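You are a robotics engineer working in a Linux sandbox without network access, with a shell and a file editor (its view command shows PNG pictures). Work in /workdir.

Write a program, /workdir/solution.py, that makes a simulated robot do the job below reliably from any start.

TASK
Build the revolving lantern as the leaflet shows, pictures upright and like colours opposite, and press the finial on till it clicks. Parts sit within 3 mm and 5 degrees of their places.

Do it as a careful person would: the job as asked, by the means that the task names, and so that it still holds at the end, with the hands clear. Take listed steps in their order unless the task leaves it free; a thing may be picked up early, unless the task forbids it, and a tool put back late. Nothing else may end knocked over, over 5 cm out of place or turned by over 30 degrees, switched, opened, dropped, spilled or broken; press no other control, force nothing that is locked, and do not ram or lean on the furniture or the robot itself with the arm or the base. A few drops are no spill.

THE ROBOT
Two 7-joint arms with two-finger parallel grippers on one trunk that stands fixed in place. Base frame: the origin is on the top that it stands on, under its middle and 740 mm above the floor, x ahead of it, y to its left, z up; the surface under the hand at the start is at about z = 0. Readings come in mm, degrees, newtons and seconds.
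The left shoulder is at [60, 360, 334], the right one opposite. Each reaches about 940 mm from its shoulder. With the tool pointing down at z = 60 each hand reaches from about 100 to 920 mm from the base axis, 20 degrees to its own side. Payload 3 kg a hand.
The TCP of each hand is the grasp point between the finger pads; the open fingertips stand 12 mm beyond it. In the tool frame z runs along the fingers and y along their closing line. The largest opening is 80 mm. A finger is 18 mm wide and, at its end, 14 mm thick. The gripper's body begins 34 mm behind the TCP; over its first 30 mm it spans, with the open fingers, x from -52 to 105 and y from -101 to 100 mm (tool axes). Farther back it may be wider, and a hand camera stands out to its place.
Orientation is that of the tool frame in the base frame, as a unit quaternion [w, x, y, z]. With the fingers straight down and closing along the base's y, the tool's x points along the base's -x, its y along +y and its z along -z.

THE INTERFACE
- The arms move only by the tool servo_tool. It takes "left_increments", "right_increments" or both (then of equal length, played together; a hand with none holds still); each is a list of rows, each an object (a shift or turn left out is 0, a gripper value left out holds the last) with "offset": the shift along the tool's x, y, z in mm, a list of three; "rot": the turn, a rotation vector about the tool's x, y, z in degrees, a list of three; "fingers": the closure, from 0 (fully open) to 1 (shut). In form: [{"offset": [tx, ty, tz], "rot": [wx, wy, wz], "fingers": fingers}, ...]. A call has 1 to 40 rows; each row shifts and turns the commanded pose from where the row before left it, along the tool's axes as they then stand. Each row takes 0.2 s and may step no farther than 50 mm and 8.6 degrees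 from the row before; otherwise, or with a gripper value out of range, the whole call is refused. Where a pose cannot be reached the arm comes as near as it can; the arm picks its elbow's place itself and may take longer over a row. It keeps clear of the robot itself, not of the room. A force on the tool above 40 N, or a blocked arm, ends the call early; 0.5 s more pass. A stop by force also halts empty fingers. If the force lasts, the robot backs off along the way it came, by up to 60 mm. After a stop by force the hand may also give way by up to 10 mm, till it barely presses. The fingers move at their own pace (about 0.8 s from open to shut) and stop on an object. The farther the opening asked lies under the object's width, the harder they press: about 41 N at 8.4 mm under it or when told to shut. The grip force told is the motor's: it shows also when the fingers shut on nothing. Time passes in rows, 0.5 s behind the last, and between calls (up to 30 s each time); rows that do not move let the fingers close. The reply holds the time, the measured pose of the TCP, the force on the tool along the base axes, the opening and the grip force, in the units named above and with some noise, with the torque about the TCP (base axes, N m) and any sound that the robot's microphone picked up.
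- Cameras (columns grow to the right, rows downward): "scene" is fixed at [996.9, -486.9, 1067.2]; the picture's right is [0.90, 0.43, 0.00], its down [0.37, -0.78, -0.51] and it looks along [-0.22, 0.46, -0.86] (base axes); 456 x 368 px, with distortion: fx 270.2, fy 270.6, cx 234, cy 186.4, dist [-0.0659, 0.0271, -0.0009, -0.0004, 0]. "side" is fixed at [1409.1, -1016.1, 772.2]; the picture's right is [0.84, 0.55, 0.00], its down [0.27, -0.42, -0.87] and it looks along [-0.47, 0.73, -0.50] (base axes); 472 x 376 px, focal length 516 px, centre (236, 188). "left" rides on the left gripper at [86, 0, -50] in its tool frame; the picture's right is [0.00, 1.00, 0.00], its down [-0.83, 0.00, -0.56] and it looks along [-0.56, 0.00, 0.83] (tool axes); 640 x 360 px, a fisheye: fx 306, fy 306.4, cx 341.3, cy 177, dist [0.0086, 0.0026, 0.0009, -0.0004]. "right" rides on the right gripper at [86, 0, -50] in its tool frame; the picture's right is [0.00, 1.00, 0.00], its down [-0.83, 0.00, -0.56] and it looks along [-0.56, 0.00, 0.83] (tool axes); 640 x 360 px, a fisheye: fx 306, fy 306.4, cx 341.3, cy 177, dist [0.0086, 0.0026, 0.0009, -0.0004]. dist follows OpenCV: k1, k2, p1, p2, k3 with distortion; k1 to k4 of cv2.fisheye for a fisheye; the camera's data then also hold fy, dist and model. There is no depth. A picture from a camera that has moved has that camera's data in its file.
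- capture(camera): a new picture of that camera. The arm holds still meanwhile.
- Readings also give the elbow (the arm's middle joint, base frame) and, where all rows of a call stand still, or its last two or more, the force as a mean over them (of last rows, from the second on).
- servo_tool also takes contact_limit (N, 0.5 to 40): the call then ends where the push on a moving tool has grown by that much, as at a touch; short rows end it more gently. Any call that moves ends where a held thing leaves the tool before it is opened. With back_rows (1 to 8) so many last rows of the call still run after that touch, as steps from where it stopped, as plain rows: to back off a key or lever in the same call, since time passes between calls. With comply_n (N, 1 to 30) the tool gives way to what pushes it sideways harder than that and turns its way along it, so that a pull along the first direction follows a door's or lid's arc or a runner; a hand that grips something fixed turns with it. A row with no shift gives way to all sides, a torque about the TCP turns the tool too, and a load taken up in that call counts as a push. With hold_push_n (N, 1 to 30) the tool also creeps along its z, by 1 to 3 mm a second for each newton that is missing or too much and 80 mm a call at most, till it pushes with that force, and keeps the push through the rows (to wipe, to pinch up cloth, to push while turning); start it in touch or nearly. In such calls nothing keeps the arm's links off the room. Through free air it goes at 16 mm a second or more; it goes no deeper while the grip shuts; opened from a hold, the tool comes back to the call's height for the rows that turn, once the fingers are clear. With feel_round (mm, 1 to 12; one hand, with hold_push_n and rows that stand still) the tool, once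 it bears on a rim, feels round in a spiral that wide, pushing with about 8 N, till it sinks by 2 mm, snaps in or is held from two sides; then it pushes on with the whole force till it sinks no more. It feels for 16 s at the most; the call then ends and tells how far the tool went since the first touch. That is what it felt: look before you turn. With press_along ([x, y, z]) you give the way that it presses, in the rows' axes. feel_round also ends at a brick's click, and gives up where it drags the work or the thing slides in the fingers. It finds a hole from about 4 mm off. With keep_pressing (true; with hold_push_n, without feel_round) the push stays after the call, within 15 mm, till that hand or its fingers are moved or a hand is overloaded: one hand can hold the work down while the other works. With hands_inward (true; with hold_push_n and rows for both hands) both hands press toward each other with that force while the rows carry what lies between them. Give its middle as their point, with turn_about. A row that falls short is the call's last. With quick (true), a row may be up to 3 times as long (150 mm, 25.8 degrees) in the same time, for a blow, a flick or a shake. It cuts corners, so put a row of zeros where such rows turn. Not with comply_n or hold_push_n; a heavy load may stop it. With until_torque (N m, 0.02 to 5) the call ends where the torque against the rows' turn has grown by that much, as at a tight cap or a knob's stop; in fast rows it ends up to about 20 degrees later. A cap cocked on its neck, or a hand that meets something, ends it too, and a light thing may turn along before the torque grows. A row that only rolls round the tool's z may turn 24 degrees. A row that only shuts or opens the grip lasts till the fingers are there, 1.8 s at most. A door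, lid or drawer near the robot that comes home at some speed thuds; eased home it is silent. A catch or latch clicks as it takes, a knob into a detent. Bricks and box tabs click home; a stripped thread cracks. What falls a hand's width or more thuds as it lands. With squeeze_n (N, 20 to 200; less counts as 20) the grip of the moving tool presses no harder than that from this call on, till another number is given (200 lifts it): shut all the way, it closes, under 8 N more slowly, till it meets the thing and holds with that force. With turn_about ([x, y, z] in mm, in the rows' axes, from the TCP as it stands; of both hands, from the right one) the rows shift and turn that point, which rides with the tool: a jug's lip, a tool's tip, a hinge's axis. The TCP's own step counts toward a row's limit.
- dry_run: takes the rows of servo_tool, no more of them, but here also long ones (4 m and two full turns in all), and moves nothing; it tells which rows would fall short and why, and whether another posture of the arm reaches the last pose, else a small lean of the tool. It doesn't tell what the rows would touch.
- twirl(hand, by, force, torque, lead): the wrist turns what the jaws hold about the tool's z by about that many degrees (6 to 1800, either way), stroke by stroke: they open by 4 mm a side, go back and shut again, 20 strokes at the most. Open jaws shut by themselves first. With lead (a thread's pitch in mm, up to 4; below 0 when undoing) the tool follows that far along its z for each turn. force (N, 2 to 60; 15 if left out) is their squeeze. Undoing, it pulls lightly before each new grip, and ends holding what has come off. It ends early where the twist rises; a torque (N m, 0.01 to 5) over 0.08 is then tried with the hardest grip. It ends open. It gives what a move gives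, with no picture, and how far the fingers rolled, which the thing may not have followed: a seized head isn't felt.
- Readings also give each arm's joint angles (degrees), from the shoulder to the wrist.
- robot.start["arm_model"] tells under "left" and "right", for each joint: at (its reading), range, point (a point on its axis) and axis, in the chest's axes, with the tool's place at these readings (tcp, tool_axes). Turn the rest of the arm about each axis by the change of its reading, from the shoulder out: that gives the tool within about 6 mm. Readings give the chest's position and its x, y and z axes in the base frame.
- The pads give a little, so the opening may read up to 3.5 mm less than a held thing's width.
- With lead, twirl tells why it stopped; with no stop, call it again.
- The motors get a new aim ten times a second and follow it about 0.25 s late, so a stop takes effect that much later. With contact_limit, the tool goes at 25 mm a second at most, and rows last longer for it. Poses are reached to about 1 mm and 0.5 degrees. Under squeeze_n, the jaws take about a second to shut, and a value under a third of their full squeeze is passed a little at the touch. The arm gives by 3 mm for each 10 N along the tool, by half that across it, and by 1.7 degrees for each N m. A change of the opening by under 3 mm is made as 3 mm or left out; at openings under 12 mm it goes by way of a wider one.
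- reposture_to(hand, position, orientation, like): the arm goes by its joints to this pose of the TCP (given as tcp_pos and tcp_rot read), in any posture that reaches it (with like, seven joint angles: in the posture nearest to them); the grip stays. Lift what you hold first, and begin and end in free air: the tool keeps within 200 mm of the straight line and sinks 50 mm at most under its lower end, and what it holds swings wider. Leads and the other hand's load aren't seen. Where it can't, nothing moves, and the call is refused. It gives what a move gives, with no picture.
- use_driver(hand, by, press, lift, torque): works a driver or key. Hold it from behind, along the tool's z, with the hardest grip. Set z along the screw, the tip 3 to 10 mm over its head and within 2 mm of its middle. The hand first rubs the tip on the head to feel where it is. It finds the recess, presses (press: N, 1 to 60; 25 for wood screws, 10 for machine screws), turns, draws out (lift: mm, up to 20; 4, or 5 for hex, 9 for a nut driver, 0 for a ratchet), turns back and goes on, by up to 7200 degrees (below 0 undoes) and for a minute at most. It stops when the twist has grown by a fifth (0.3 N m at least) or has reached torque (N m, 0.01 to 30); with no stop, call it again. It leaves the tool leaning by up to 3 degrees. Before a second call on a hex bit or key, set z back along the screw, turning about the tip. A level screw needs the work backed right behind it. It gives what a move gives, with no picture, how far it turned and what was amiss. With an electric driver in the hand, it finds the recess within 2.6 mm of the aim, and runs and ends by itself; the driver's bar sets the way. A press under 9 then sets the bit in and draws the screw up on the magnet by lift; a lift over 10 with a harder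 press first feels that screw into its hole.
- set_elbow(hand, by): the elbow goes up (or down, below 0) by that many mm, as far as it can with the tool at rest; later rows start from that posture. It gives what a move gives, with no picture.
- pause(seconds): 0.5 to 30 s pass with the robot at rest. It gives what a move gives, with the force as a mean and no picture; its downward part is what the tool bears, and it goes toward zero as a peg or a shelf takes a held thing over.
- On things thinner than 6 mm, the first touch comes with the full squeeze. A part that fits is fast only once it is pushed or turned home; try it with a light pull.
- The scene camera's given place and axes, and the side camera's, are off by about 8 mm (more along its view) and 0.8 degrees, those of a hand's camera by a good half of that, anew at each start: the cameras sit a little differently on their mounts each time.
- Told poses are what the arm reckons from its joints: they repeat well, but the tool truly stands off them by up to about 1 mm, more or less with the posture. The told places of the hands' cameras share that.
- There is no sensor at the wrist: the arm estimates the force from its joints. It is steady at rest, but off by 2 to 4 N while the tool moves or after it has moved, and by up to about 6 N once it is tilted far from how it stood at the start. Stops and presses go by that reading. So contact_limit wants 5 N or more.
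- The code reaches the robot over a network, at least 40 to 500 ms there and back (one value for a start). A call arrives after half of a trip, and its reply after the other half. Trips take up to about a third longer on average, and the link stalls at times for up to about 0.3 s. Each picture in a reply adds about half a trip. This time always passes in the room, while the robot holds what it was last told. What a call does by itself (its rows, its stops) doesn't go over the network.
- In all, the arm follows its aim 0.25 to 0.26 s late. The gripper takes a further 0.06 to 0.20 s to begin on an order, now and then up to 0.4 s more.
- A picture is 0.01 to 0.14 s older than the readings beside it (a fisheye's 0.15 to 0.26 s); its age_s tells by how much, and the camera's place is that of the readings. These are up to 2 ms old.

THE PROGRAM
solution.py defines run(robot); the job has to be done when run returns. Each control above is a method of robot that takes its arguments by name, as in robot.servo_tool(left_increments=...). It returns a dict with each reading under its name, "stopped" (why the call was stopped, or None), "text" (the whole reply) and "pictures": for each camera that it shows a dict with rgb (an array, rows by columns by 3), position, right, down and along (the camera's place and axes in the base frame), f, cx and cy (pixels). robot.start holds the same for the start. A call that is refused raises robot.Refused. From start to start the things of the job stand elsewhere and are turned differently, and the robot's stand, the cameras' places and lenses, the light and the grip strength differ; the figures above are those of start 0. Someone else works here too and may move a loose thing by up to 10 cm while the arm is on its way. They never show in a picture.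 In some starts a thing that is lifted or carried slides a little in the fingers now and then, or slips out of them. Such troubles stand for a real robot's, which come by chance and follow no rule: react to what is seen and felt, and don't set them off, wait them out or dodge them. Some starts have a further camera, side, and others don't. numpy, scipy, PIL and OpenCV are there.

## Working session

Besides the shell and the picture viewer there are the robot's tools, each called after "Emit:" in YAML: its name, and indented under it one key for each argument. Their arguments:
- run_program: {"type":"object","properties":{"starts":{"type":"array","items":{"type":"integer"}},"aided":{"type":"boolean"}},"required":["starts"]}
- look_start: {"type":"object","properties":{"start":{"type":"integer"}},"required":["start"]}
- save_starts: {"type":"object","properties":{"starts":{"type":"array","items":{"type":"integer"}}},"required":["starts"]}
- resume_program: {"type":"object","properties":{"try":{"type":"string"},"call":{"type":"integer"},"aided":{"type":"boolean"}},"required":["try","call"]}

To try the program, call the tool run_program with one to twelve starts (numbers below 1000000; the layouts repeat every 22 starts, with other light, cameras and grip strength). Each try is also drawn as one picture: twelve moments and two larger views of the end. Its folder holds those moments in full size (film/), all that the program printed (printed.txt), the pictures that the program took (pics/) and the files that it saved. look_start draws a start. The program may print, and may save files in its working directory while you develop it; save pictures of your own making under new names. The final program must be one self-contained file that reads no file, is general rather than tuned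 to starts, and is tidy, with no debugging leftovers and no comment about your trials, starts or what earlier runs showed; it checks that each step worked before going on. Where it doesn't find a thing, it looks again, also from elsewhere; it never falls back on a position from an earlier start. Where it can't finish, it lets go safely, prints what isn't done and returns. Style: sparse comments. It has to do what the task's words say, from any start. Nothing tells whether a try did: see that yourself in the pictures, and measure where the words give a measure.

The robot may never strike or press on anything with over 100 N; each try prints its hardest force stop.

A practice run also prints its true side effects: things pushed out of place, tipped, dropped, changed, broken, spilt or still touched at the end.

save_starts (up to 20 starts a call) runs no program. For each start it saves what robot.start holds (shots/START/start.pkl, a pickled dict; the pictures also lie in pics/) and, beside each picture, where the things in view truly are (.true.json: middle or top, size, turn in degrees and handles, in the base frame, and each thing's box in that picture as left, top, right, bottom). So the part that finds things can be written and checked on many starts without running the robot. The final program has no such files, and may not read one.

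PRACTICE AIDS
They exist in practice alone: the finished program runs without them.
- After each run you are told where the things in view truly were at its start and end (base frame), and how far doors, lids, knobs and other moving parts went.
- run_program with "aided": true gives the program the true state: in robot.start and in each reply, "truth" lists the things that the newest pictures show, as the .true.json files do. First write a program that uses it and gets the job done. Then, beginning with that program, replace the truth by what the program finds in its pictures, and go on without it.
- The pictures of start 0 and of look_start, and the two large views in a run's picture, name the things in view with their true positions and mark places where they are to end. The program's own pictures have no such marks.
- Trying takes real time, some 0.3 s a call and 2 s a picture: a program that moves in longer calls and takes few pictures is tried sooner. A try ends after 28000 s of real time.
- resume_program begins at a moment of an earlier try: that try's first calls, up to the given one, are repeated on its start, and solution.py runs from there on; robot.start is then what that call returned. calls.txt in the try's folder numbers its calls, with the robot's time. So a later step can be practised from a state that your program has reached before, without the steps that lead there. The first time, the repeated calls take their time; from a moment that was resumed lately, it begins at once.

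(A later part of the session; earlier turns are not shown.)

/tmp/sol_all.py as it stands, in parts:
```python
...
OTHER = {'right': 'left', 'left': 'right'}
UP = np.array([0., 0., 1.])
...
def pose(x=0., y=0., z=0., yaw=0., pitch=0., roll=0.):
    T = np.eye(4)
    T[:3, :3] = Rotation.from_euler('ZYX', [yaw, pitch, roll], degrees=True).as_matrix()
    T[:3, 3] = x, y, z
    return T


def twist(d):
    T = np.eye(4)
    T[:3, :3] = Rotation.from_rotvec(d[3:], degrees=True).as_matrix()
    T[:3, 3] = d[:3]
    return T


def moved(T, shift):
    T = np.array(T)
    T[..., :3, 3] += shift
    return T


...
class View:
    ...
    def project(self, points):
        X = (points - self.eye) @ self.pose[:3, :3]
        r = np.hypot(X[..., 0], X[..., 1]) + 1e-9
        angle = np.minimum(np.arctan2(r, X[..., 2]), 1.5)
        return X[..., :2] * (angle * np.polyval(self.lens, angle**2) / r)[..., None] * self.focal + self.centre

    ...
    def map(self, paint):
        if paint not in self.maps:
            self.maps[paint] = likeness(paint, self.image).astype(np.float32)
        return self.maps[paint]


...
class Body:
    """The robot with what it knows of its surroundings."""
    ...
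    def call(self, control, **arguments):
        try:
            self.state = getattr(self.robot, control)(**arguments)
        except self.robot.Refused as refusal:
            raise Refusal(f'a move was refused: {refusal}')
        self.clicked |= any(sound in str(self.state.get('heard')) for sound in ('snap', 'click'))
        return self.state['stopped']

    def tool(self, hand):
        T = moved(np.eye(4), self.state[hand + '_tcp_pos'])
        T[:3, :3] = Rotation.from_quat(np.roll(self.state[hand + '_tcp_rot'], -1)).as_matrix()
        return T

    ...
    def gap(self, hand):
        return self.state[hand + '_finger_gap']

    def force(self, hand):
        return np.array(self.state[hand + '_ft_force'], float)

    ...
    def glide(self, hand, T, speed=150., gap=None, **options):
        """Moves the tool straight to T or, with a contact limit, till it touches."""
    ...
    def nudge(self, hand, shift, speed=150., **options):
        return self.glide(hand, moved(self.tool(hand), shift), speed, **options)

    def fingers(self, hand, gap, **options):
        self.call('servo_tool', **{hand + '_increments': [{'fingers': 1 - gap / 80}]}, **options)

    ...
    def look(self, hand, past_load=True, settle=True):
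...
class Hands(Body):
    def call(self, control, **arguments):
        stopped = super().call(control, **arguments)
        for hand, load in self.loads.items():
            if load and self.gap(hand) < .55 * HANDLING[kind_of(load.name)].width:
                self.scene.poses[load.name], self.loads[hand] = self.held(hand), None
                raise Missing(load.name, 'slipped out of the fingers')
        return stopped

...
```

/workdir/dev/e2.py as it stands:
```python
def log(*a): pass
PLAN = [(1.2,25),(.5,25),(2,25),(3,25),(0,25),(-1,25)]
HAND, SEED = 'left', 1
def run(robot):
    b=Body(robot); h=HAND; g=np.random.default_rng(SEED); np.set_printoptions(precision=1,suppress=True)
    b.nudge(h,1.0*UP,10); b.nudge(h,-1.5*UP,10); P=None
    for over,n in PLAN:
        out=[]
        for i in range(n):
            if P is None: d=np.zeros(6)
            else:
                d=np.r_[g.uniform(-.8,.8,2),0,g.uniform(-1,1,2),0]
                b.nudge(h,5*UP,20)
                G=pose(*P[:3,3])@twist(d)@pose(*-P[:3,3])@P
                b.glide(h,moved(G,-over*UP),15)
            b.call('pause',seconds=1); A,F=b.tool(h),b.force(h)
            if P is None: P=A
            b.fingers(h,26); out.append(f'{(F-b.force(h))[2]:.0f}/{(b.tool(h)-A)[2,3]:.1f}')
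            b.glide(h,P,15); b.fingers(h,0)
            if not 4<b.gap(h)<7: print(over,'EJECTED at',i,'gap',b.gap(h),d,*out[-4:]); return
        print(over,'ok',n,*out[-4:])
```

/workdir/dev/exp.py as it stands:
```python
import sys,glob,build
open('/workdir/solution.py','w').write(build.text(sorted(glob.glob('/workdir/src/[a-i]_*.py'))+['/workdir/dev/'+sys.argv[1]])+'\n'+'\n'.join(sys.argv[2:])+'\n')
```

View /workdir/view/v.png

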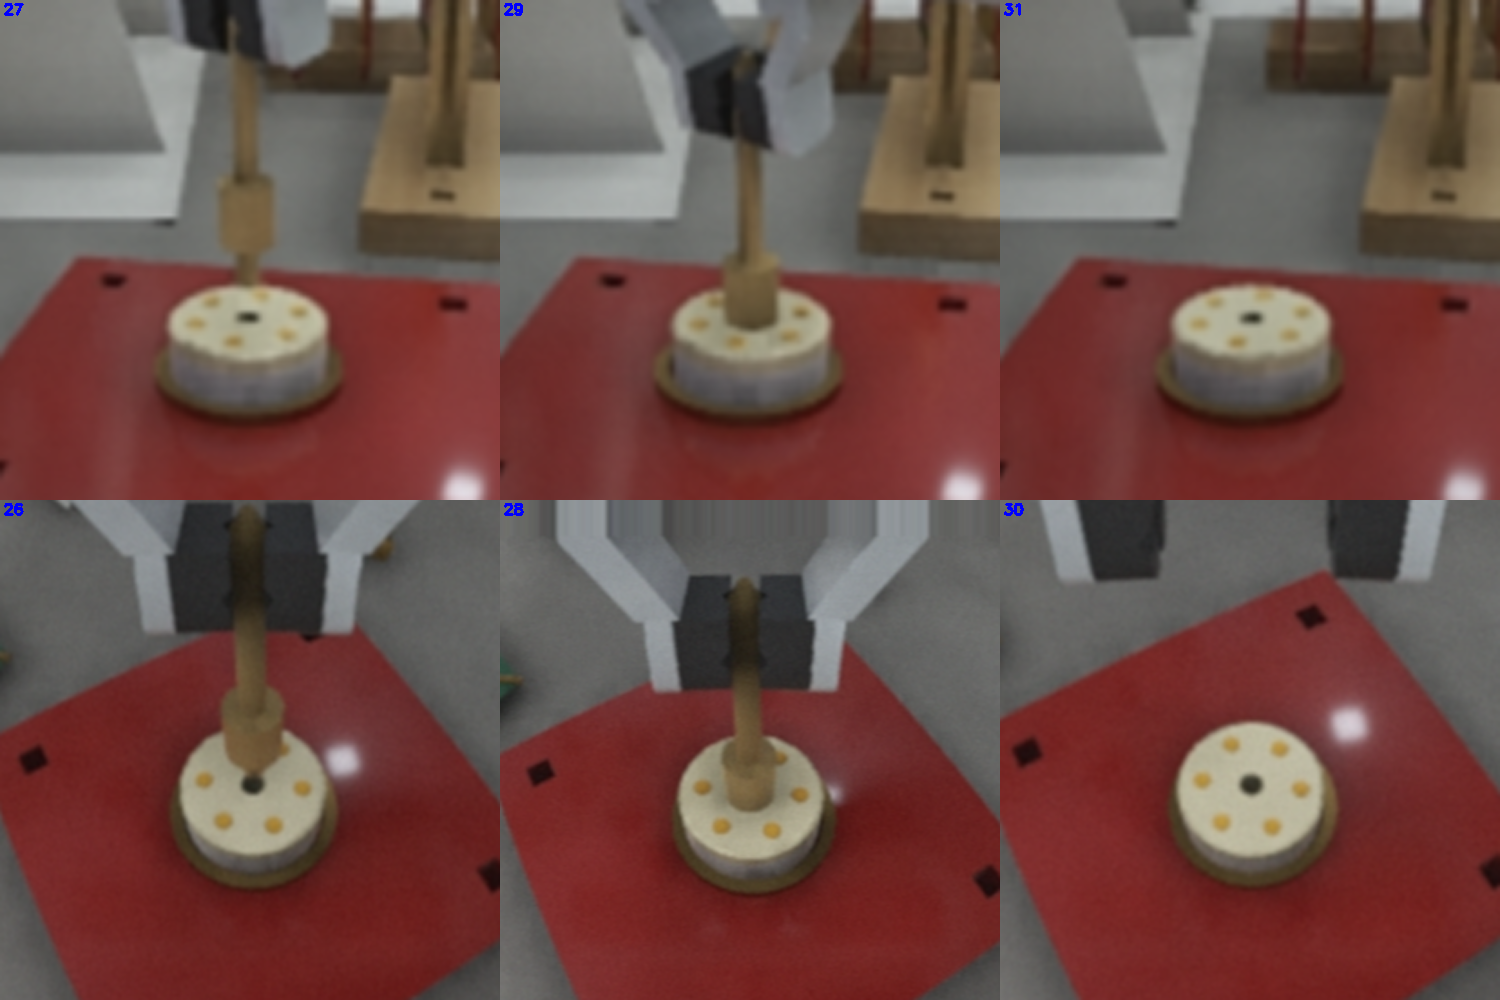

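```bash
cd /workdir; sed -i 's/b.nudge(h,1.0\*UP,10); b.nudge(h,-1.5\*UP,10); P=None/b.nudge(h,(3-PLAN[0][0])*UP,10); P=None/' dev/e2.py; python dev/exp.py e2.py
```

```text
(no output)
```

Emit:
resume_program:
  try: "026_start39"
  call: 141

```text
start 39: the program ran to its end; ended at 567 s after 233 calls; force stops 0; side effects: none; picture: runs/028_start39/film.png
truly, at the start (base frame, mm): lantern base middle [684.0, 19.0, 11.0], turned 80.0 degrees; lantern light middle [885.0, 167.0, 9.0], turned 114.0 degrees; spindle middle [757.0, 155.0, 47.0], turned 79.0 degrees; paper drum middle [895.0, 267.0, 36.0], turned 76.0 degrees; grooved post middle [764.0, 194.0, 73.0], turned 79.0 degrees; grooved post middle [772.0, 233.0, 73.0], turned 79.0 degrees; grooved post middle [779.0, 273.0, 73.0], turned 79.0 degrees; grooved post middle [786.0, 312.0, 73.0], turned 79.0 degrees; yellow lantern panel middle [825.0, 405.0, 63.0], turned 86.0 degrees; pink lantern panel middle [791.0, 407.0, 63.0], turned 86.0 degrees; yellow lantern panel middle [753.0, 409.0, 63.0], turned 86.0 degrees; pink lantern panel middle [715.0, 412.0, 63.0], turned 86.0 degrees; top frame middle [790.0, -425.0, 15.0], turned -165.0 degrees; lantern roof middle [778.0, -154.0, 31.0], turned -88.0 degrees; finial middle [827.0, -32.0, 9.0], turned 174.0 degrees; beater middle [405.0, -194.0, 63.0], turned -90.0 degrees
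truly, at the end (base frame, mm): lantern base middle [686.0, 20.0, 11.0], turned 80.0 degrees; lantern light middle [686.0, 20.0, 27.0], turned 117.0 degrees; spindle middle [632.0, -30.0, 23.0], turned -175.0 degrees; paper drum middle [895.0, 267.0, 36.0], turned 76.0 degrees; grooved post middle [764.0, 194.0, 73.0], turned 79.0 degrees; grooved post middle [772.0, 233.0, 73.0], turned 79.0 degrees; grooved post middle [779.0, 273.0, 73.0], turned 79.0 degrees; grooved post middle [786.0, 312.0, 73.0], turned 79.0 degrees; yellow lantern panel middle [825.0, 405.0, 63.0], turned 86.0 degrees; pink lantern panel middle [791.0, 407.0, 63.0], turned 86.0 degrees; yellow lantern panel middle [753.0, 409.0, 63.0], turned 86.0 degrees; pink lantern panel middle [715.0, 412.0, 63.0], turned 86.0 degrees; top frame middle [790.0, -425.0, 15.0], turned -165.0 degrees; lantern roof middle [778.0, -154.0, 31.0], turned -88.0 degrees; finial middle [555.0, -57.0, 9.0], turned 24.0 degrees; post stand middle [772.0, 233.0, 9.0], turned 79.0 degrees
1.2 ok 25 4/-0.1 -0/-0.1 3/-2.0 4/-0.1
0.5 EJECTED at 13 gap 0.0 [ 0.  -0.6  0.   0.9 -0.2  0. ] 0/-0.1 3/-1.4 2/-0.2 -1/0.0
```

```bash
cd /workdir; cat > dev/e3.py <<'E'
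def log(*a): pass
PLAN = [(-1.5,20),(3.5,20),(0,20),(-3,20)]
HAND, SEED, GAP = 'left', 1, 1.
def run(robot):
    b=Body(robot); h=HAND; g=np.random.default_rng(SEED); np.set_printoptions(precision=1,suppress=True)
    b.nudge(h,1.8*UP,10); b.fingers(h,26); z=b.tool(h)[2,3]
    b.nudge(h,-18*UP,15,contact_limit=6); r=b.nudge(h,-16*UP,5,contact_limit=5); print('palm',z-b.tool(h)[2,3],b.force(h),r and r[:40])
    P=moved(b.tool(h),GAP*UP); b.nudge(h,4*UP,5); b.glide(h,P,10); b.fingers(h,0); print(b.gap(h),b.force(h))
    for over,n in PLAN:
        out=[]
        for i in range(n):
            d=np.r_[g.uniform(-.8,.8,2),0,g.uniform(-1,1,2),0]
            b.nudge(h,5*UP,20)
            G=pose(*P[:3,3])@twist(d)@pose(*-P[:3,3])@P
            b.glide(h,moved(G,-over*UP),15)
            b.call('pause',seconds=1); A,F=b.tool(h),b.force(h)
            b.fingers(h,26); out.append(f'{(F-b.force(h))[2]:.0f}/{(b.tool(h)-A)[2,3]:.1f}')
            b.call('pause',seconds=1); b.nudge(h,15*UP,10)
            b.glide(h,P,15); b.fingers(h,0)
            if not 4<b.gap(h)<7: print(over,'EJECTED at',i,'gap',b.gap(h),d,*out[-4:]); return
        print(over,'ok',n,*out[-4:])
E
python dev/exp.py e3.py
```

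```text
(no output)
```

Emit:
resume_program:
  try: "026_start39"
  call: 141

```text
start 39: the program ran to its end; ended at 274 s after 15 calls; force stops 0; side effects: none; picture: runs/029_start39/film.png
truly, at the start (base frame, mm): lantern base middle [684.0, 19.0, 11.0], turned 80.0 degrees; lantern light middle [885.0, 167.0, 9.0], turned 114.0 degrees; spindle middle [757.0, 155.0, 47.0], turned 79.0 degrees; paper drum middle [895.0, 267.0, 36.0], turned 76.0 degrees; grooved post middle [764.0, 194.0, 73.0], turned 79.0 degrees; grooved post middle [772.0, 233.0, 73.0], turned 79.0 degrees; grooved post middle [779.0, 273.0, 73.0], turned 79.0 degrees; grooved post middle [786.0, 312.0, 73.0], turned 79.0 degrees; yellow lantern panel middle [825.0, 405.0, 63.0], turned 86.0 degrees; pink lantern panel middle [791.0, 407.0, 63.0], turned 86.0 degrees; yellow lantern panel middle [753.0, 409.0, 63.0], turned 86.0 degrees; pink lantern panel middle [715.0, 412.0, 63.0], turned 86.0 degrees; top frame middle [790.0, -425.0, 15.0], turned -165.0 degrees; lantern roof middle [778.0, -154.0, 31.0], turned -88.0 degrees; finial middle [827.0, -32.0, 9.0], turned 174.0 degrees; beater middle [405.0, -194.0, 63.0], turned -90.0 degrees
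truly, at the end (base frame, mm): lantern base middle [684.0, 19.0, 11.0], turned 80.0 degrees; lantern light middle [685.0, 18.0, 27.0], turned 140.0 degrees; spindle middle [705.0, 30.0, 37.0], turned -83.0 degrees; paper drum middle [895.0, 267.0, 36.0], turned 76.0 degrees; grooved post middle [764.0, 194.0, 73.0], turned 79.0 degrees; grooved post middle [772.0, 233.0, 73.0], turned 79.0 degrees; grooved post middle [779.0, 273.0, 73.0], turned 79.0 degrees; grooved post middle [786.0, 312.0, 73.0], turned 79.0 degrees; yellow lantern panel middle [825.0, 405.0, 63.0], turned 86.0 degrees; pink lantern panel middle [791.0, 407.0, 63.0], turned 86.0 degrees; yellow lantern panel middle [753.0, 409.0, 63.0], turned 86.0 degrees; pink lantern panel middle [715.0, 412.0, 63.0], turned 86.0 degrees; top frame middle [790.0, -425.0, 15.0], turned -165.0 degrees; lantern roof middle [778.0, -154.0, 31.0], turned -88.0 degrees; finial middle [555.0, -57.0, 9.0], turned 24.0 degrees; post stand middle [772.0, 233.0, 9.0], turned 79.0 degrees
palm 25.299999999999997 [0.5 1.5 0.6] stopped in row 14 (left hand): the force
6.0 [1.8 1.  0.8]
-1.5 EJECTED at 0 gap 0.0 [ 0.   0.7  0.  -0.7  0.9  0. ] 0/-0.1
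```

```bash
cd /workdir; cat > dev/e4.py <<'E'
def log(*a): pass
HAND, SEED, GAP = 'left', 1, 1.
def run(robot):
    b=Body(robot); h=HAND; g=np.random.default_rng(SEED); np.set_printoptions(precision=1,suppress=True)
    b.nudge(h,1.8*UP,10); b.fingers(h,26); z=b.tool(h)[2,3]
    b.nudge(h,-18*UP,15,contact_limit=6); r=b.nudge(h,-16*UP,5,contact_limit=5)
    P=moved(b.tool(h),GAP*UP); b.nudge(h,4*UP,5); b.glide(h,P,10); b.fingers(h,0); print(b.gap(h),b.force(h))
    def shot():
        v=b.look(OTHER[h],settle=False); c=np.array([684,18,50.]); p=v.project(c); r=int(45*306/np.linalg.norm(c-v.eye))
        return cv2.resize(cv2.getRectSubPix(v.rgb,(2*r,2*r),tuple(map(float,p)))[::-1,::-1,::-1],(260,260),interpolation=cv2.INTER_CUBIC)
    rows=[]
    for i in range(6):
        d=np.r_[g.uniform(-.8,.8,2),0,g.uniform(-1,1,2),0]
        b.nudge(h,5*UP,20)
        b.glide(h,moved(pose(*P[:3,3])@twist(d)@pose(*-P[:3,3])@P,1.5*UP),15)
        ims=[shot()]; b.fingers(h,26); ims+=[shot(),shot()]; b.call('pause',seconds=2); ims+=[shot()]; b.nudge(h,15*UP,10); ims+=[shot(),shot()]
        rows.append(np.hstack(ims)); cv2.imwrite('sheet.png',np.vstack(rows[-3:]))
        b.glide(h,P,15,contact_limit=6); b.fingers(h,0)
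        if not 4<b.gap(h)<7: print('EJECTED at',i,'gap',b.gap(h),d); return
E
python dev/exp.py e4.py
```

```text
(no output)
```

Emit:
resume_program:
  try: "026_start39"
  call: 141

```text
start 39: the program ran to its end; ended at 307 s after 46 calls; force stops 0; side effects: none; picture: runs/030_start39/film.png
truly, at the start (base frame, mm): lantern base middle [684.0, 19.0, 11.0], turned 80.0 degrees; lantern light middle [885.0, 167.0, 9.0], turned 114.0 degrees; spindle middle [757.0, 155.0, 47.0], turned 79.0 degrees; paper drum middle [895.0, 267.0, 36.0], turned 76.0 degrees; grooved post middle [764.0, 194.0, 73.0], turned 79.0 degrees; grooved post middle [772.0, 233.0, 73.0], turned 79.0 degrees; grooved post middle [779.0, 273.0, 73.0], turned 79.0 degrees; grooved post middle [786.0, 312.0, 73.0], turned 79.0 degrees; yellow lantern panel middle [825.0, 405.0, 63.0], turned 86.0 degrees; pink lantern panel middle [791.0, 407.0, 63.0], turned 86.0 degrees; yellow lantern panel middle [753.0, 409.0, 63.0], turned 86.0 degrees; pink lantern panel middle [715.0, 412.0, 63.0], turned 86.0 degrees; top frame middle [790.0, -425.0, 15.0], turned -165.0 degrees; lantern roof middle [778.0, -154.0, 31.0], turned -88.0 degrees; finial middle [827.0, -32.0, 9.0], turned 174.0 degrees; beater middle [405.0, -194.0, 63.0], turned -90.0 degrees
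truly, at the end (base frame, mm): lantern base middle [684.0, 18.0, 11.0], turned 80.0 degrees; lantern light middle [685.0, 18.0, 27.0], turned 149.0 degrees; spindle middle [703.0, 78.0, 24.0], turned 96.0 degrees; paper drum middle [895.0, 267.0, 36.0], turned 76.0 degrees; grooved post middle [764.0, 194.0, 73.0], turned 79.0 degrees; grooved post middle [772.0, 233.0, 73.0], turned 79.0 degrees; grooved post middle [779.0, 273.0, 73.0], turned 79.0 degrees; grooved post middle [786.0, 312.0, 73.0], turned 79.0 degrees; yellow lantern panel middle [825.0, 405.0, 63.0], turned 86.0 degrees; pink lantern panel middle [791.0, 407.0, 63.0], turned 86.0 degrees; yellow lantern panel middle [753.0, 409.0, 63.0], turned 86.0 degrees; pink lantern panel middle [715.0, 412.0, 63.0], turned 86.0 degrees; top frame middle [790.0, -425.0, 15.0], turned -165.0 degrees; lantern roof middle [778.0, -154.0, 31.0], turned -88.0 degrees; finial middle [555.0, -57.0, 9.0], turned 24.0 degrees; post stand middle [772.0, 233.0, 9.0], turned 79.0 degrees
6.0 [ 1.9  0.3 -0.1]
EJECTED at 2 gap 0.0 [ 0.1 -0.8  0.   0.5  0.1  0. ]
```

View /workdir/runs/030_start39/sheet.png

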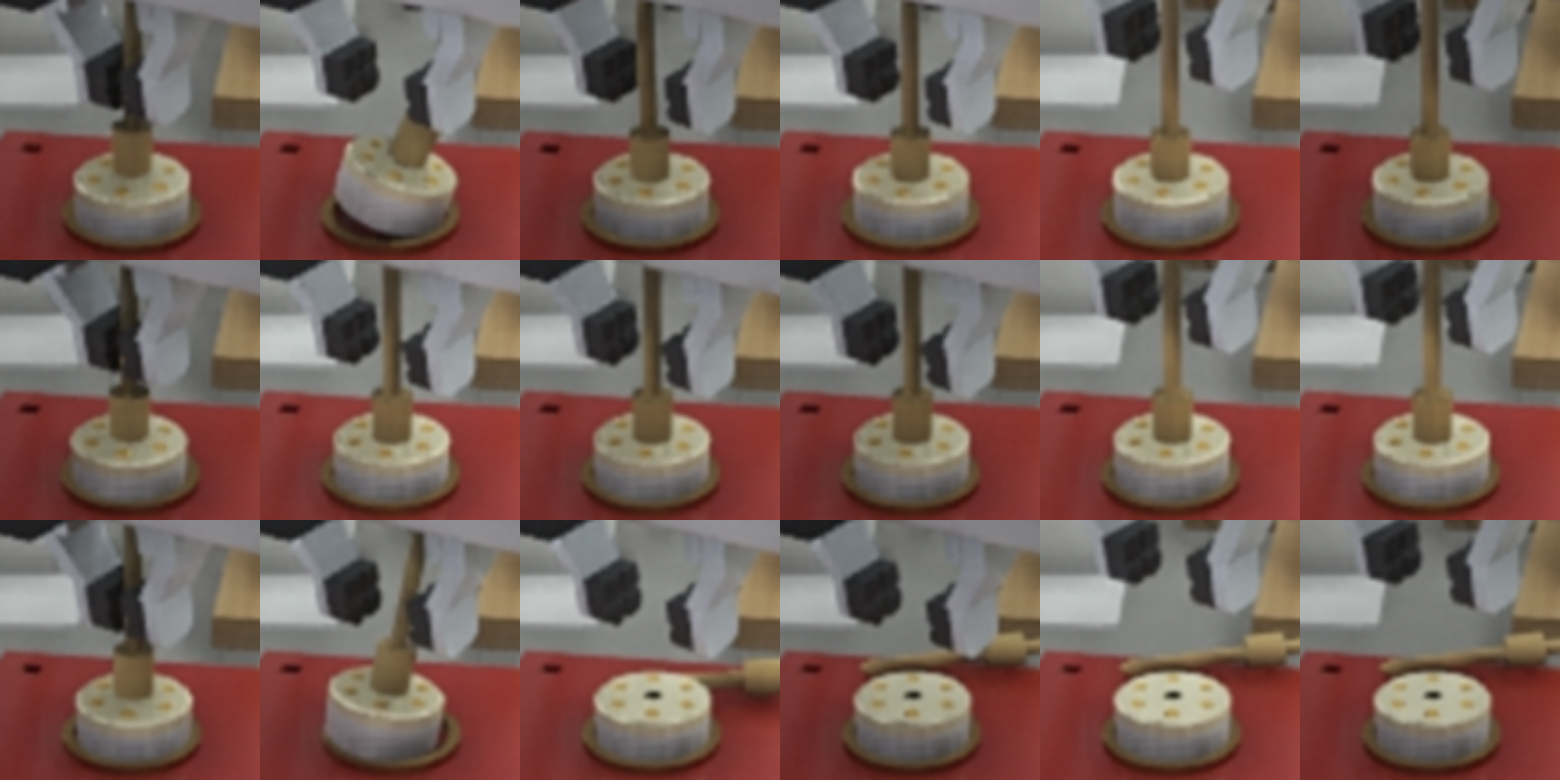

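```bash
cd /workdir; cat > dev/e5.py <<'E'
def log(*a): pass
PLAN = [(1.2,40),(.5,25),(0,20),(2,25)]
HAND, SEED, C, FIRST, SQ = 'left', 2, (684,18,45.), 1.8, {}
def run(robot):
    b=Body(robot); h=HAND; g=np.random.default_rng(SEED); np.set_printoptions(precision=1,suppress=True)
    b.nudge(h,FIRST*UP,10); P=b.tool(h); b.fingers(h,26); b.glide(h,P,15); b.fingers(h,0,**SQ)
    def shot():
        v=b.look(OTHER[h],settle=False); c=np.array(C,float); p=v.project(c); r=int(28*306/np.linalg.norm(c-v.eye))
        return cv2.GaussianBlur(cv2.getRectSubPix(v.rgb,(2*r,2*r),tuple(map(float,p))).astype(float),(0,0),1)
    for over,n in PLAN:
        out=[]
        for i in range(n):
            d=np.r_[g.uniform(-.8,.8,2),0,g.uniform(-1.5,1.5,2),0]
            b.nudge(h,5*UP,20)
            b.glide(h,moved(pose(*P[:3,3])@twist(d)@pose(*-P[:3,3])@P,-3*UP),15); b.nudge(h,(3-over)*UP,10)
            F=b.force(h); b.fingers(h,26); A=shot(); b.call('pause',seconds=2); k=(np.abs(A-shot()).max(2)>25).mean()
            out.append(f'{(F-b.force(h))[2]:.0f}'+(f'!{k:.2f}' if k>.01 else ''))
            b.glide(h,P,15); b.fingers(h,0)
            if not 4<b.gap(h)<7: print(over,'EJECTED at',i,'gap',b.gap(h),d,*out); return
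        print(over,'ok',n,*out)
E
python dev/exp.py e5.py
```

```text
(no output)
```

Emit:
resume_program:
  try: "026_start39"
  call: 141

```text
start 39: the program ran to its end; ended at 412 s after 130 calls; force stops 0; side effects: none; picture: runs/031_start39/film.png
truly, at the start (base frame, mm): lantern base middle [684.0, 19.0, 11.0], turned 80.0 degrees; lantern light middle [885.0, 167.0, 9.0], turned 114.0 degrees; spindle middle [757.0, 155.0, 47.0], turned 79.0 degrees; paper drum middle [895.0, 267.0, 36.0], turned 76.0 degrees; grooved post middle [764.0, 194.0, 73.0], turned 79.0 degrees; grooved post middle [772.0, 233.0, 73.0], turned 79.0 degrees; grooved post middle [779.0, 273.0, 73.0], turned 79.0 degrees; grooved post middle [786.0, 312.0, 73.0], turned 79.0 degrees; yellow lantern panel middle [825.0, 405.0, 63.0], turned 86.0 degrees; pink lantern panel middle [791.0, 407.0, 63.0], turned 86.0 degrees; yellow lantern panel middle [753.0, 409.0, 63.0], turned 86.0 degrees; pink lantern panel middle [715.0, 412.0, 63.0], turned 86.0 degrees; top frame middle [790.0, -425.0, 15.0], turned -165.0 degrees; lantern roof middle [778.0, -154.0, 31.0], turned -88.0 degrees; finial middle [827.0, -32.0, 9.0], turned 174.0 degrees; beater middle [405.0, -194.0, 63.0], turned -90.0 degrees
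truly, at the end (base frame, mm): lantern base middle [686.0, 20.0, 11.0], turned 80.0 degrees; lantern light middle [687.0, 20.0, 27.0], turned 141.0 degrees; spindle middle [673.0, -7.0, 37.0], turned -157.0 degrees; paper drum middle [895.0, 267.0, 36.0], turned 76.0 degrees; grooved post middle [764.0, 194.0, 73.0], turned 79.0 degrees; grooved post middle [772.0, 233.0, 73.0], turned 79.0 degrees; grooved post middle [779.0, 273.0, 73.0], turned 79.0 degrees; grooved post middle [786.0, 312.0, 73.0], turned 79.0 degrees; yellow lantern panel middle [825.0, 405.0, 63.0], turned 86.0 degrees; pink lantern panel middle [791.0, 407.0, 63.0], turned 86.0 degrees; yellow lantern panel middle [753.0, 409.0, 63.0], turned 86.0 degrees; pink lantern panel middle [715.0, 412.0, 63.0], turned 86.0 degrees; top frame middle [790.0, -425.0, 15.0], turned -165.0 degrees; lantern roof middle [778.0, -154.0, 31.0], turned -88.0 degrees; finial middle [555.0, -57.0, 9.0], turned 24.0 degrees; post stand middle [772.0, 233.0, 9.0], turned 79.0 degrees
1.2 EJECTED at 13 gap 0.0 [ 0.6  0.5  0.  -0.3  1.4  0. ] 4 0!0.13 3 2 3 2 3 3 3 3 2 4 -0 3!0.37
```

```bash
cd /workdir; cat > dev/e6.py <<'E'
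def log(*a): pass
PLAN = [(1.5,30,0),(3,20,0),(2,20,1.5)]
HAND, SEED, C, FIRST, SQ = 'left', 2, (684,18,27.), 1.8, {}
def run(robot):
    b=Body(robot); h=HAND; g=np.random.default_rng(SEED); np.set_printoptions(precision=1,suppress=True)
    b.nudge(h,FIRST*UP,10); b.fingers(h,26); z=b.tool(h)[2,3]
    b.nudge(h,-18*UP,15,contact_limit=6); r=b.nudge(h,-16*UP,5,contact_limit=5); print('palm',z-b.tool(h)[2,3])
    P=b.tool(h); b.nudge(h,4*UP,2)
    def shot():
        v=b.look(OTHER[h],settle=False); c=np.array(C,float); p=v.project(c); r=int(20*306/np.linalg.norm(c-v.eye))
        return cv2.GaussianBlur(cv2.getRectSubPix(v.rgb,(2*r,2*r),tuple(map(float,p))).astype(float),(0,0),1)
    for over,n,gap in PLAN:
        out=[]
        for i in range(n):
            b.glide(h,moved(P,gap*UP),15); b.fingers(h,0)
            if not 4<b.gap(h)<7: print(over,'EJECTED at',i,'gap',b.gap(h),*out); return
            d=np.r_[g.uniform(-.8,.8,2),0,g.uniform(-1.5,1.5,2),0]
            b.nudge(h,5*UP,20)
            b.glide(h,moved(pose(*P[:3,3])@twist(d)@pose(*-P[:3,3])@P,(gap-over)*UP),15)
            F=b.force(h); b.fingers(h,26); F2=b.force(h); A=shot(); b.nudge(h,5*UP,2); B=shot(); b.call('pause',seconds=1.5); Z=shot()
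            k=[(np.abs(X-Z).max(2)>25).mean() for X in (A,B)]
            out.append(f'{(F-b.force(h))[2]:.0f}/{(F2-b.force(h))[2]:.0f}'+(f'!{k[0]:.2f},{k[1]:.2f}' if max(k)>.015 else ''))
        print(over,gap,'ok',n,*out)
E
python dev/exp.py e6.py
```

```text
(no output)
```

Emit:
resume_program:
  try: "026_start39"
  call: 141

```text
start 39: the program ran to its end; ended at 665 s after 297 calls; force stops 0; side effects: none; picture: runs/032_start39/film.png
truly, at the start (base frame, mm): lantern base middle [684.0, 19.0, 11.0], turned 80.0 degrees; lantern light middle [885.0, 167.0, 9.0], turned 114.0 degrees; spindle middle [757.0, 155.0, 47.0], turned 79.0 degrees; paper drum middle [895.0, 267.0, 36.0], turned 76.0 degrees; grooved post middle [764.0, 194.0, 73.0], turned 79.0 degrees; grooved post middle [772.0, 233.0, 73.0], turned 79.0 degrees; grooved post middle [779.0, 273.0, 73.0], turned 79.0 degrees; grooved post middle [786.0, 312.0, 73.0], turned 79.0 degrees; yellow lantern panel middle [825.0, 405.0, 63.0], turned 86.0 degrees; pink lantern panel middle [791.0, 407.0, 63.0], turned 86.0 degrees; yellow lantern panel middle [753.0, 409.0, 63.0], turned 86.0 degrees; pink lantern panel middle [715.0, 412.0, 63.0], turned 86.0 degrees; top frame middle [790.0, -425.0, 15.0], turned -165.0 degrees; lantern roof middle [778.0, -154.0, 31.0], turned -88.0 degrees; finial middle [827.0, -32.0, 9.0], turned 174.0 degrees; beater middle [405.0, -194.0, 63.0], turned -90.0 degrees
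truly, at the end (base frame, mm): lantern base middle [685.0, 18.0, 11.0], turned 80.0 degrees; lantern light middle [685.0, 18.0, 27.0], turned 147.0 degrees; spindle middle [765.0, 55.0, 20.0], turned 114.0 degrees; paper drum middle [895.0, 267.0, 36.0], turned 76.0 degrees; grooved post middle [764.0, 194.0, 73.0], turned 79.0 degrees; grooved post middle [772.0, 233.0, 73.0], turned 79.0 degrees; grooved post middle [779.0, 273.0, 73.0], turned 79.0 degrees; grooved post middle [786.0, 312.0, 73.0], turned 79.0 degrees; yellow lantern panel middle [825.0, 405.0, 63.0], turned 86.0 degrees; pink lantern panel middle [791.0, 407.0, 63.0], turned 86.0 degrees; yellow lantern panel middle [753.0, 409.0, 63.0], turned 86.0 degrees; pink lantern panel middle [715.0, 412.0, 63.0], turned 86.0 degrees; top frame middle [790.0, -425.0, 15.0], turned -165.0 degrees; lantern roof middle [778.0, -154.0, 31.0], turned -88.0 degrees; finial middle [555.0, -57.0, 9.0], turned 24.0 degrees; post stand middle [772.0, 233.0, 9.0], turned 79.0 degrees
palm 25.10000000000001
1.5 EJECTED at 29 gap 0.0 2/2!0.05,0.00 3/3!0.09,0.00 4/3 3/4 3/3 4/2!0.02,0.00 4/4 4/4 2/2 4/4!0.10,0.00 3/4 5/3 3/3!0.31,0.00 4/5 2/3 4/-0 4/3 5/4 3/0 3/3 4/3 4/4!0.04,0.00 3/3 4/4!0.16,0.00 4/4 4/3 3/3 4/4 4/-0!0.25,0.00
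```

```bash
cd /workdir; cat > dev/e7.py <<'E'
def log(*a): pass
PLAN = [(1.2,0,0,20,30),(1.2,.8,0,20,25),(1.2,0,1.5,20,25),(1.2,.8,1.5,20,25),(1.2,0,0,200,30)]
HAND, SEED, C, FIRST = 'left', 3, (684,18,45.), 1.8
def run(robot):
    b=Body(robot); h=HAND; g=np.random.default_rng(SEED); np.set_printoptions(precision=1,suppress=True)
    b.nudge(h,FIRST*UP,10); P=b.tool(h); b.fingers(h,26); keep=[]
    def shot():
        v=b.look(OTHER[h],settle=False); c=np.array(C,float); p=v.project(c); r=int(32*306/np.linalg.norm(c-v.eye))
        return cv2.GaussianBlur(cv2.getRectSubPix(v.rgb,(2*r,2*r),tuple(map(float,p))).astype(float),(0,0),.7)
    for over,lat,tilt,sq,n in PLAN:
        out=[]
        for i in range(n):
            b.glide(h,P,15); b.fingers(h,0,squeeze_n=sq)
            if not 4<b.gap(h)<7: print(over,lat,tilt,sq,'EJECTED at',i,*out); return
            d=np.r_[g.uniform(-lat,lat,2),0,g.uniform(-tilt,tilt,2),0]; c=np.array(C)*[1,1,0]+[0,0,30]
            b.nudge(h,4*UP,20)
            b.glide(h,moved(pose(*c)@twist(d)@pose(*-c)@P,-over*UP),10)
            F=b.force(h); b.fingers(h,26); A=shot(); b.call('pause',seconds=2); Z=shot(); k=(np.abs(A-Z).max(2)>28).mean()
            out.append(f'{(F-b.force(h))[2]:.0f}'+(f'!{k:.2f}{d[[0,1,3,4]]}' if k>.01 else ''))
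            if k>.01: keep.append(cv2.resize(np.vstack([A,Z])[::-1,::-1,::-1],(200,400))); cv2.imwrite('sheet.png',np.hstack(keep[-8:]))
        print(over,lat,tilt,sq,'ok',n,*out)
E
python dev/exp.py e7.py
```

```text
(no output)
```

Emit:
resume_program:
  try: "026_start39"
  call: 141

```text
start 39: the program ran to its end; ended at 615 s after 268 calls; force stops 0; side effects: none; picture: runs/033_start39/film.png
truly, at the start (base frame, mm): lantern base middle [684.0, 19.0, 11.0], turned 80.0 degrees; lantern light middle [885.0, 167.0, 9.0], turned 114.0 degrees; spindle middle [757.0, 155.0, 47.0], turned 79.0 degrees; paper drum middle [895.0, 267.0, 36.0], turned 76.0 degrees; grooved post middle [764.0, 194.0, 73.0], turned 79.0 degrees; grooved post middle [772.0, 233.0, 73.0], turned 79.0 degrees; grooved post middle [779.0, 273.0, 73.0], turned 79.0 degrees; grooved post middle [786.0, 312.0, 73.0], turned 79.0 degrees; yellow lantern panel middle [825.0, 405.0, 63.0], turned 86.0 degrees; pink lantern panel middle [791.0, 407.0, 63.0], turned 86.0 degrees; yellow lantern panel middle [753.0, 409.0, 63.0], turned 86.0 degrees; pink lantern panel middle [715.0, 412.0, 63.0], turned 86.0 degrees; top frame middle [790.0, -425.0, 15.0], turned -165.0 degrees; lantern roof middle [778.0, -154.0, 31.0], turned -88.0 degrees; finial middle [827.0, -32.0, 9.0], turned 174.0 degrees; beater middle [405.0, -194.0, 63.0], turned -90.0 degrees
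truly, at the end (base frame, mm): lantern base middle [685.0, 19.0, 11.0], turned 80.0 degrees; lantern light middle [685.0, 18.0, 27.0], turned 127.0 degrees; spindle middle [596.0, -134.0, 6.0], turned 68.0 degrees; paper drum middle [895.0, 267.0, 36.0], turned 76.0 degrees; grooved post middle [764.0, 194.0, 73.0], turned 79.0 degrees; grooved post middle [772.0, 233.0, 73.0], turned 79.0 degrees; grooved post middle [779.0, 273.0, 73.0], turned 79.0 degrees; grooved post middle [786.0, 312.0, 73.0], turned 79.0 degrees; yellow lantern panel middle [825.0, 405.0, 63.0], turned 86.0 degrees; pink lantern panel middle [791.0, 407.0, 63.0], turned 86.0 degrees; yellow lantern panel middle [753.0, 409.0, 63.0], turned 86.0 degrees; pink lantern panel middle [715.0, 412.0, 63.0], turned 86.0 degrees; top frame middle [790.0, -425.0, 15.0], turned -165.0 degrees; lantern roof middle [778.0, -154.0, 31.0], turned -88.0 degrees; finial middle [555.0, -57.0, 9.0], turned 24.0 degrees; post stand middle [772.0, 233.0, 9.0], turned 79.0 degrees
[ WARN:0@139.530] global loadsave.cpp:1063 imwrite_ Unsupported depth image for selected encoder is fallbacked to CV_8U.
1.2 0 0 20 ok 30 2 2 3 2 3 4 -1 0 3 2 -0 2 3!0.66[0. 0. 0. 0.] 3 1 4 3 4 0 3 2 4 0 3 2 3 2 2 0 1
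1.2 0.8 0 20 EJECTED at 3 2 4 -0
```

```bash
cd /workdir; cat > dev/e8.py <<'E'
def log(*a): pass
HAND, SEED, C, FIRST, N = 'left', 4, (684,18,45.), 1.8, 40
def run(robot):
    b=Body(robot); h=HAND; g=np.random.default_rng(SEED); np.set_printoptions(precision=1,suppress=True); keep=[]
    b.nudge(h,FIRST*UP,10); z=b.tool(h)[2,3]; b.fingers(h,0,squeeze_n=20); out=[]
    def shot():
        v=b.look(OTHER[h],settle=False); c=np.array(C,float); p=v.project(c); r=int(32*306/np.linalg.norm(c-v.eye))
        return cv2.GaussianBlur(cv2.getRectSubPix(v.rgb,(2*r,2*r),tuple(map(float,p))),(0,0),.7)
    def save(*ims): keep.append(cv2.resize(np.vstack(ims)[::-1,::-1,::-1],(200,200*len(ims)))); cv2.imwrite('sheet.png',np.hstack(keep[-8:]))
    for i in range(14):
        r=b.nudge(h,-3*UP,10,contact_limit=25); out.append(f'{z-b.tool(h)[2,3]:.1f}:{b.force(h)}')
        if i%2==0: save(shot())
        if r or b.force(h)[2]>33: break
    print(b.gap(h),*out)
E
python dev/exp.py e8.py
```

```text
(no output)
```

Emit:
resume_program:
  try: "026_start39"
  call: 141

```text
start 39: the program ran to its end; ended at 268 s after 19 calls; force stops 1, the hardest at 40 N; side effects: lt spindle is still touched; picture: runs/034_start39/film.png
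truly, at the start (base frame, mm): lantern base middle [684.0, 19.0, 11.0], turned 80.0 degrees; lantern light middle [885.0, 167.0, 9.0], turned 114.0 degrees; spindle middle [757.0, 155.0, 47.0], turned 79.0 degrees; paper drum middle [895.0, 267.0, 36.0], turned 76.0 degrees; grooved post middle [764.0, 194.0, 73.0], turned 79.0 degrees; grooved post middle [772.0, 233.0, 73.0], turned 79.0 degrees; grooved post middle [779.0, 273.0, 73.0], turned 79.0 degrees; grooved post middle [786.0, 312.0, 73.0], turned 79.0 degrees; yellow lantern panel middle [825.0, 405.0, 63.0], turned 86.0 degrees; pink lantern panel middle [791.0, 407.0, 63.0], turned 86.0 degrees; yellow lantern panel middle [753.0, 409.0, 63.0], turned 86.0 degrees; pink lantern panel middle [715.0, 412.0, 63.0], turned 86.0 degrees; top frame middle [790.0, -425.0, 15.0], turned -165.0 degrees; lantern roof middle [778.0, -154.0, 31.0], turned -88.0 degrees; finial middle [827.0, -32.0, 9.0], turned 174.0 degrees; beater middle [405.0, -194.0, 63.0], turned -90.0 degrees
truly, at the end (base frame, mm): lantern base middle [685.0, 17.0, 11.0], turned 80.0 degrees; lantern light middle [685.0, 17.0, 27.0], turned 136.0 degrees; spindle middle [685.0, 16.0, 65.0], turned 36.0 degrees; paper drum middle [895.0, 267.0, 36.0], turned 76.0 degrees; grooved post middle [764.0, 194.0, 73.0], turned 79.0 degrees; grooved post middle [772.0, 233.0, 73.0], turned 79.0 degrees; grooved post middle [779.0, 273.0, 73.0], turned 79.0 degrees; grooved post middle [786.0, 312.0, 73.0], turned 79.0 degrees; yellow lantern panel middle [825.0, 405.0, 63.0], turned 86.0 degrees; pink lantern panel middle [791.0, 407.0, 63.0], turned 86.0 degrees; yellow lantern panel middle [753.0, 409.0, 63.0], turned 86.0 degrees;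 pink lantern panel middle [715.0, 412.0, 63.0], turned 86.0 degrees; top frame middle [790.0, -425.0, 15.0], turned -165.0 degrees; lantern roof middle [778.0, -154.0, 31.0], turned -88.0 degrees; finial middle [555.0, -57.0, 9.0], turned 24.0 degrees; post stand middle [772.0, 233.0, 9.0], turned 79.0 degrees
5.8 0.1:[-0.4  1.3  8.5] 0.1:[-0.7  1.5 13. ] 0.3:[-1.7  3.1 18.5] 0.5:[-2.3  4.1 22.7] 0.5:[-3.2  4.2 27.9] 0.9:[-4.3  4.4 31. ] 12.1:[-0.8  2.9 17.4] 12.4:[-1.1  3.  20.4] 20.6:[ 0.2  0.6 14.8] 20.7:[-0.4  0.9 19.4] 26.1:[1.4 1.5 0.4]
```

```bash
cd /workdir; cat > dev/e9.py <<'E'
def log(*a): pass
PLAN = [(2,2,0,40),(2,3,1.5,20),(2,5,4,20)]
HAND, SEED, C, FIRST, OPEN = 'left', 5, (684,18,27.), 1.8, 14
def run(robot):
    b=Body(robot); h=HAND; g=np.random.default_rng(SEED); np.set_printoptions(precision=1,suppress=True); keep=[]
    b.nudge(h,FIRST*UP,10); b.fingers(h,26); z=b.tool(h)[2,3]
    b.nudge(h,-18*UP,15,contact_limit=6); r=b.nudge(h,-18*UP,5,contact_limit=5); print('palm',z-b.tool(h)[2,3])
    P=b.tool(h); b.nudge(h,4*UP,2)
    def shot():
        v=b.look(OTHER[h],settle=False); c=np.array(C,float); p=v.project(c); r=int(26*306/np.linalg.norm(c-v.eye))
        return cv2.GaussianBlur(cv2.getRectSubPix(v.rgb,(2*r,2*r),tuple(map(float,p))),(0,0),.7)
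    def save(*ims): keep.append(cv2.resize(np.vstack(ims)[::-1,::-1,::-1],(200,200*len(ims)))); cv2.imwrite('sheet.png',np.hstack(keep[-8:]))
    for over,more,gap,n in PLAN:
        out=[]
        for i in range(n):
            b.glide(h,moved(P,gap*UP),15); b.fingers(h,0)
            if not 4<b.gap(h)<7: print(over,more,gap,'EJECTED at',i,'gap',b.gap(h),*out); return
            d=np.r_[g.uniform(-.6,.6,2),0,g.uniform(-1,1,2),0]; c=np.array(C,float)
            b.nudge(h,5*UP,20)
            b.glide(h,moved(pose(*c)@twist(d)@pose(*-c)@P,(gap-over)*UP),15)
            F=b.force(h); b.nudge(h,-more*UP,50,gap=OPEN); F2=b.force(h); A=shot(); b.call('pause',seconds=1); B=shot(); b.nudge(h,(over+more+2-gap)*UP,2); b.call('pause',seconds=1); Z=shot()
            k=[(np.abs(X.astype(int)-Y).max(2)>28).mean() for X,Y in ((A,B),(B,Z))]
            out.append(f'{(F2-b.force(h))[2]:.0f}'+(f'!{k[0]:.2f},{k[1]:.2f}' if k[0]>.015 or k[1]>.1 else ''))
            if '!' in out[-1]: save(A,B,Z)
        print(over,more,gap,'ok',n,*out)
E
python dev/exp.py e9.py
```

```text
(no output)
```

Emit:
resume_program:
  try: "026_start39"
  call: 141

```text
start 39: the program crashed; ended at 1234 s after 692 calls; force stops 1, the hardest at 40 N; side effects: lt spindle is still touched; picture: runs/035_start39/film.png
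truly, at the start (base frame, mm): lantern base middle [684.0, 19.0, 11.0], turned 80.0 degrees; lantern light middle [885.0, 167.0, 9.0], turned 114.0 degrees; spindle middle [757.0, 155.0, 47.0], turned 79.0 degrees; paper drum middle [895.0, 267.0, 36.0], turned 76.0 degrees; grooved post middle [764.0, 194.0, 73.0], turned 79.0 degrees; grooved post middle [772.0, 233.0, 73.0], turned 79.0 degrees; grooved post middle [779.0, 273.0, 73.0], turned 79.0 degrees; grooved post middle [786.0, 312.0, 73.0], turned 79.0 degrees; yellow lantern panel middle [825.0, 405.0, 63.0], turned 86.0 degrees; pink lantern panel middle [791.0, 407.0, 63.0], turned 86.0 degrees; yellow lantern panel middle [753.0, 409.0, 63.0], turned 86.0 degrees; pink lantern panel middle [715.0, 412.0, 63.0], turned 86.0 degrees; top frame middle [790.0, -425.0, 15.0], turned -165.0 degrees; lantern roof middle [778.0, -154.0, 31.0], turned -88.0 degrees; finial middle [827.0, -32.0, 9.0], turned 174.0 degrees; beater middle [405.0, -194.0, 63.0], turned -90.0 degrees
truly, at the end (base frame, mm): lantern base middle [684.0, 17.0, 11.0], turned 80.0 degrees; lantern light middle [683.0, 17.0, 27.0], turned 136.0 degrees; spindle middle [683.0, 16.0, 65.0], turned 35.0 degrees; paper drum middle [895.0, 267.0, 36.0], turned 76.0 degrees; grooved post middle [764.0, 194.0, 73.0], turned 79.0 degrees; grooved post middle [772.0, 233.0, 73.0], turned 79.0 degrees; grooved post middle [779.0, 273.0, 73.0], turned 79.0 degrees; grooved post middle [786.0, 312.0, 73.0], turned 79.0 degrees; yellow lantern panel middle [825.0, 405.0, 63.0], turned 86.0 degrees; pink lantern panel middle [791.0, 407.0, 63.0], turned 86.0 degrees; yellow lantern panel middle [753.0, 409.0, 63.0], turned 86.0 degrees;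 pink lantern panel middle [715.0, 412.0, 63.0], turned 86.0 degrees; top frame middle [790.0, -425.0, 15.0], turned -165.0 degrees; lantern roof middle [778.0, -154.0, 31.0], turned -88.0 degrees; finial middle [555.0, -57.0, 9.0], turned 24.0 degrees; post stand middle [772.0, 233.0, 9.0], turned 79.0 degrees
palm 25.10000000000001
2 2 0 ok 40 6 5 6 7 5 7 7 6 7 6 7 7 5 6 8 6 7 8 6 6 6!0.02,0.01 7 6 5!0.00,0.14 7 6 6 6 8 5 7 6 7 6 6 8 8 7 7 8
2 3 1.5 ok 20 5 5 6 6 5 7 6 5 6 6 6 7 6 7 5 7 9 6 6 7
Traceback (most recent call last):
  File "solution.py", line 1132, in run
    F=b.force(h); b.nudge(h,-more*UP,50,gap=OPEN); F2=b.force(h); A=shot(); b.call('pause',seconds=1); B=shot(); b.nudge(h,(over+more+2-gap)*UP,2); b.call('pause',seconds=1); Z=shot()
                  ~~~~~~~^^^^^^^^^^^^^^^^^^^^^^^^
  File "solution.py", line 1019, in nudge
    return self.glide(hand, moved(self.tool(hand), shift), speed, **options)
           ~~~~~~~~~~^^^^^^^^^^^^^^^^^^^^^^^^^^^^^^^^^^^^^^^^^^^^^^^^^^^^^^^
  File "solution.py", line 1014, in glide
    raise Failed(f'the {hand} arm was stopped: {stopped}')
<run_path>.Failed: the left arm was stopped: stopped in row 1 (left hand): the force on the tool passed its limit at 40 N (the readings are from after the stop); the commanded pose is now the measured one
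```

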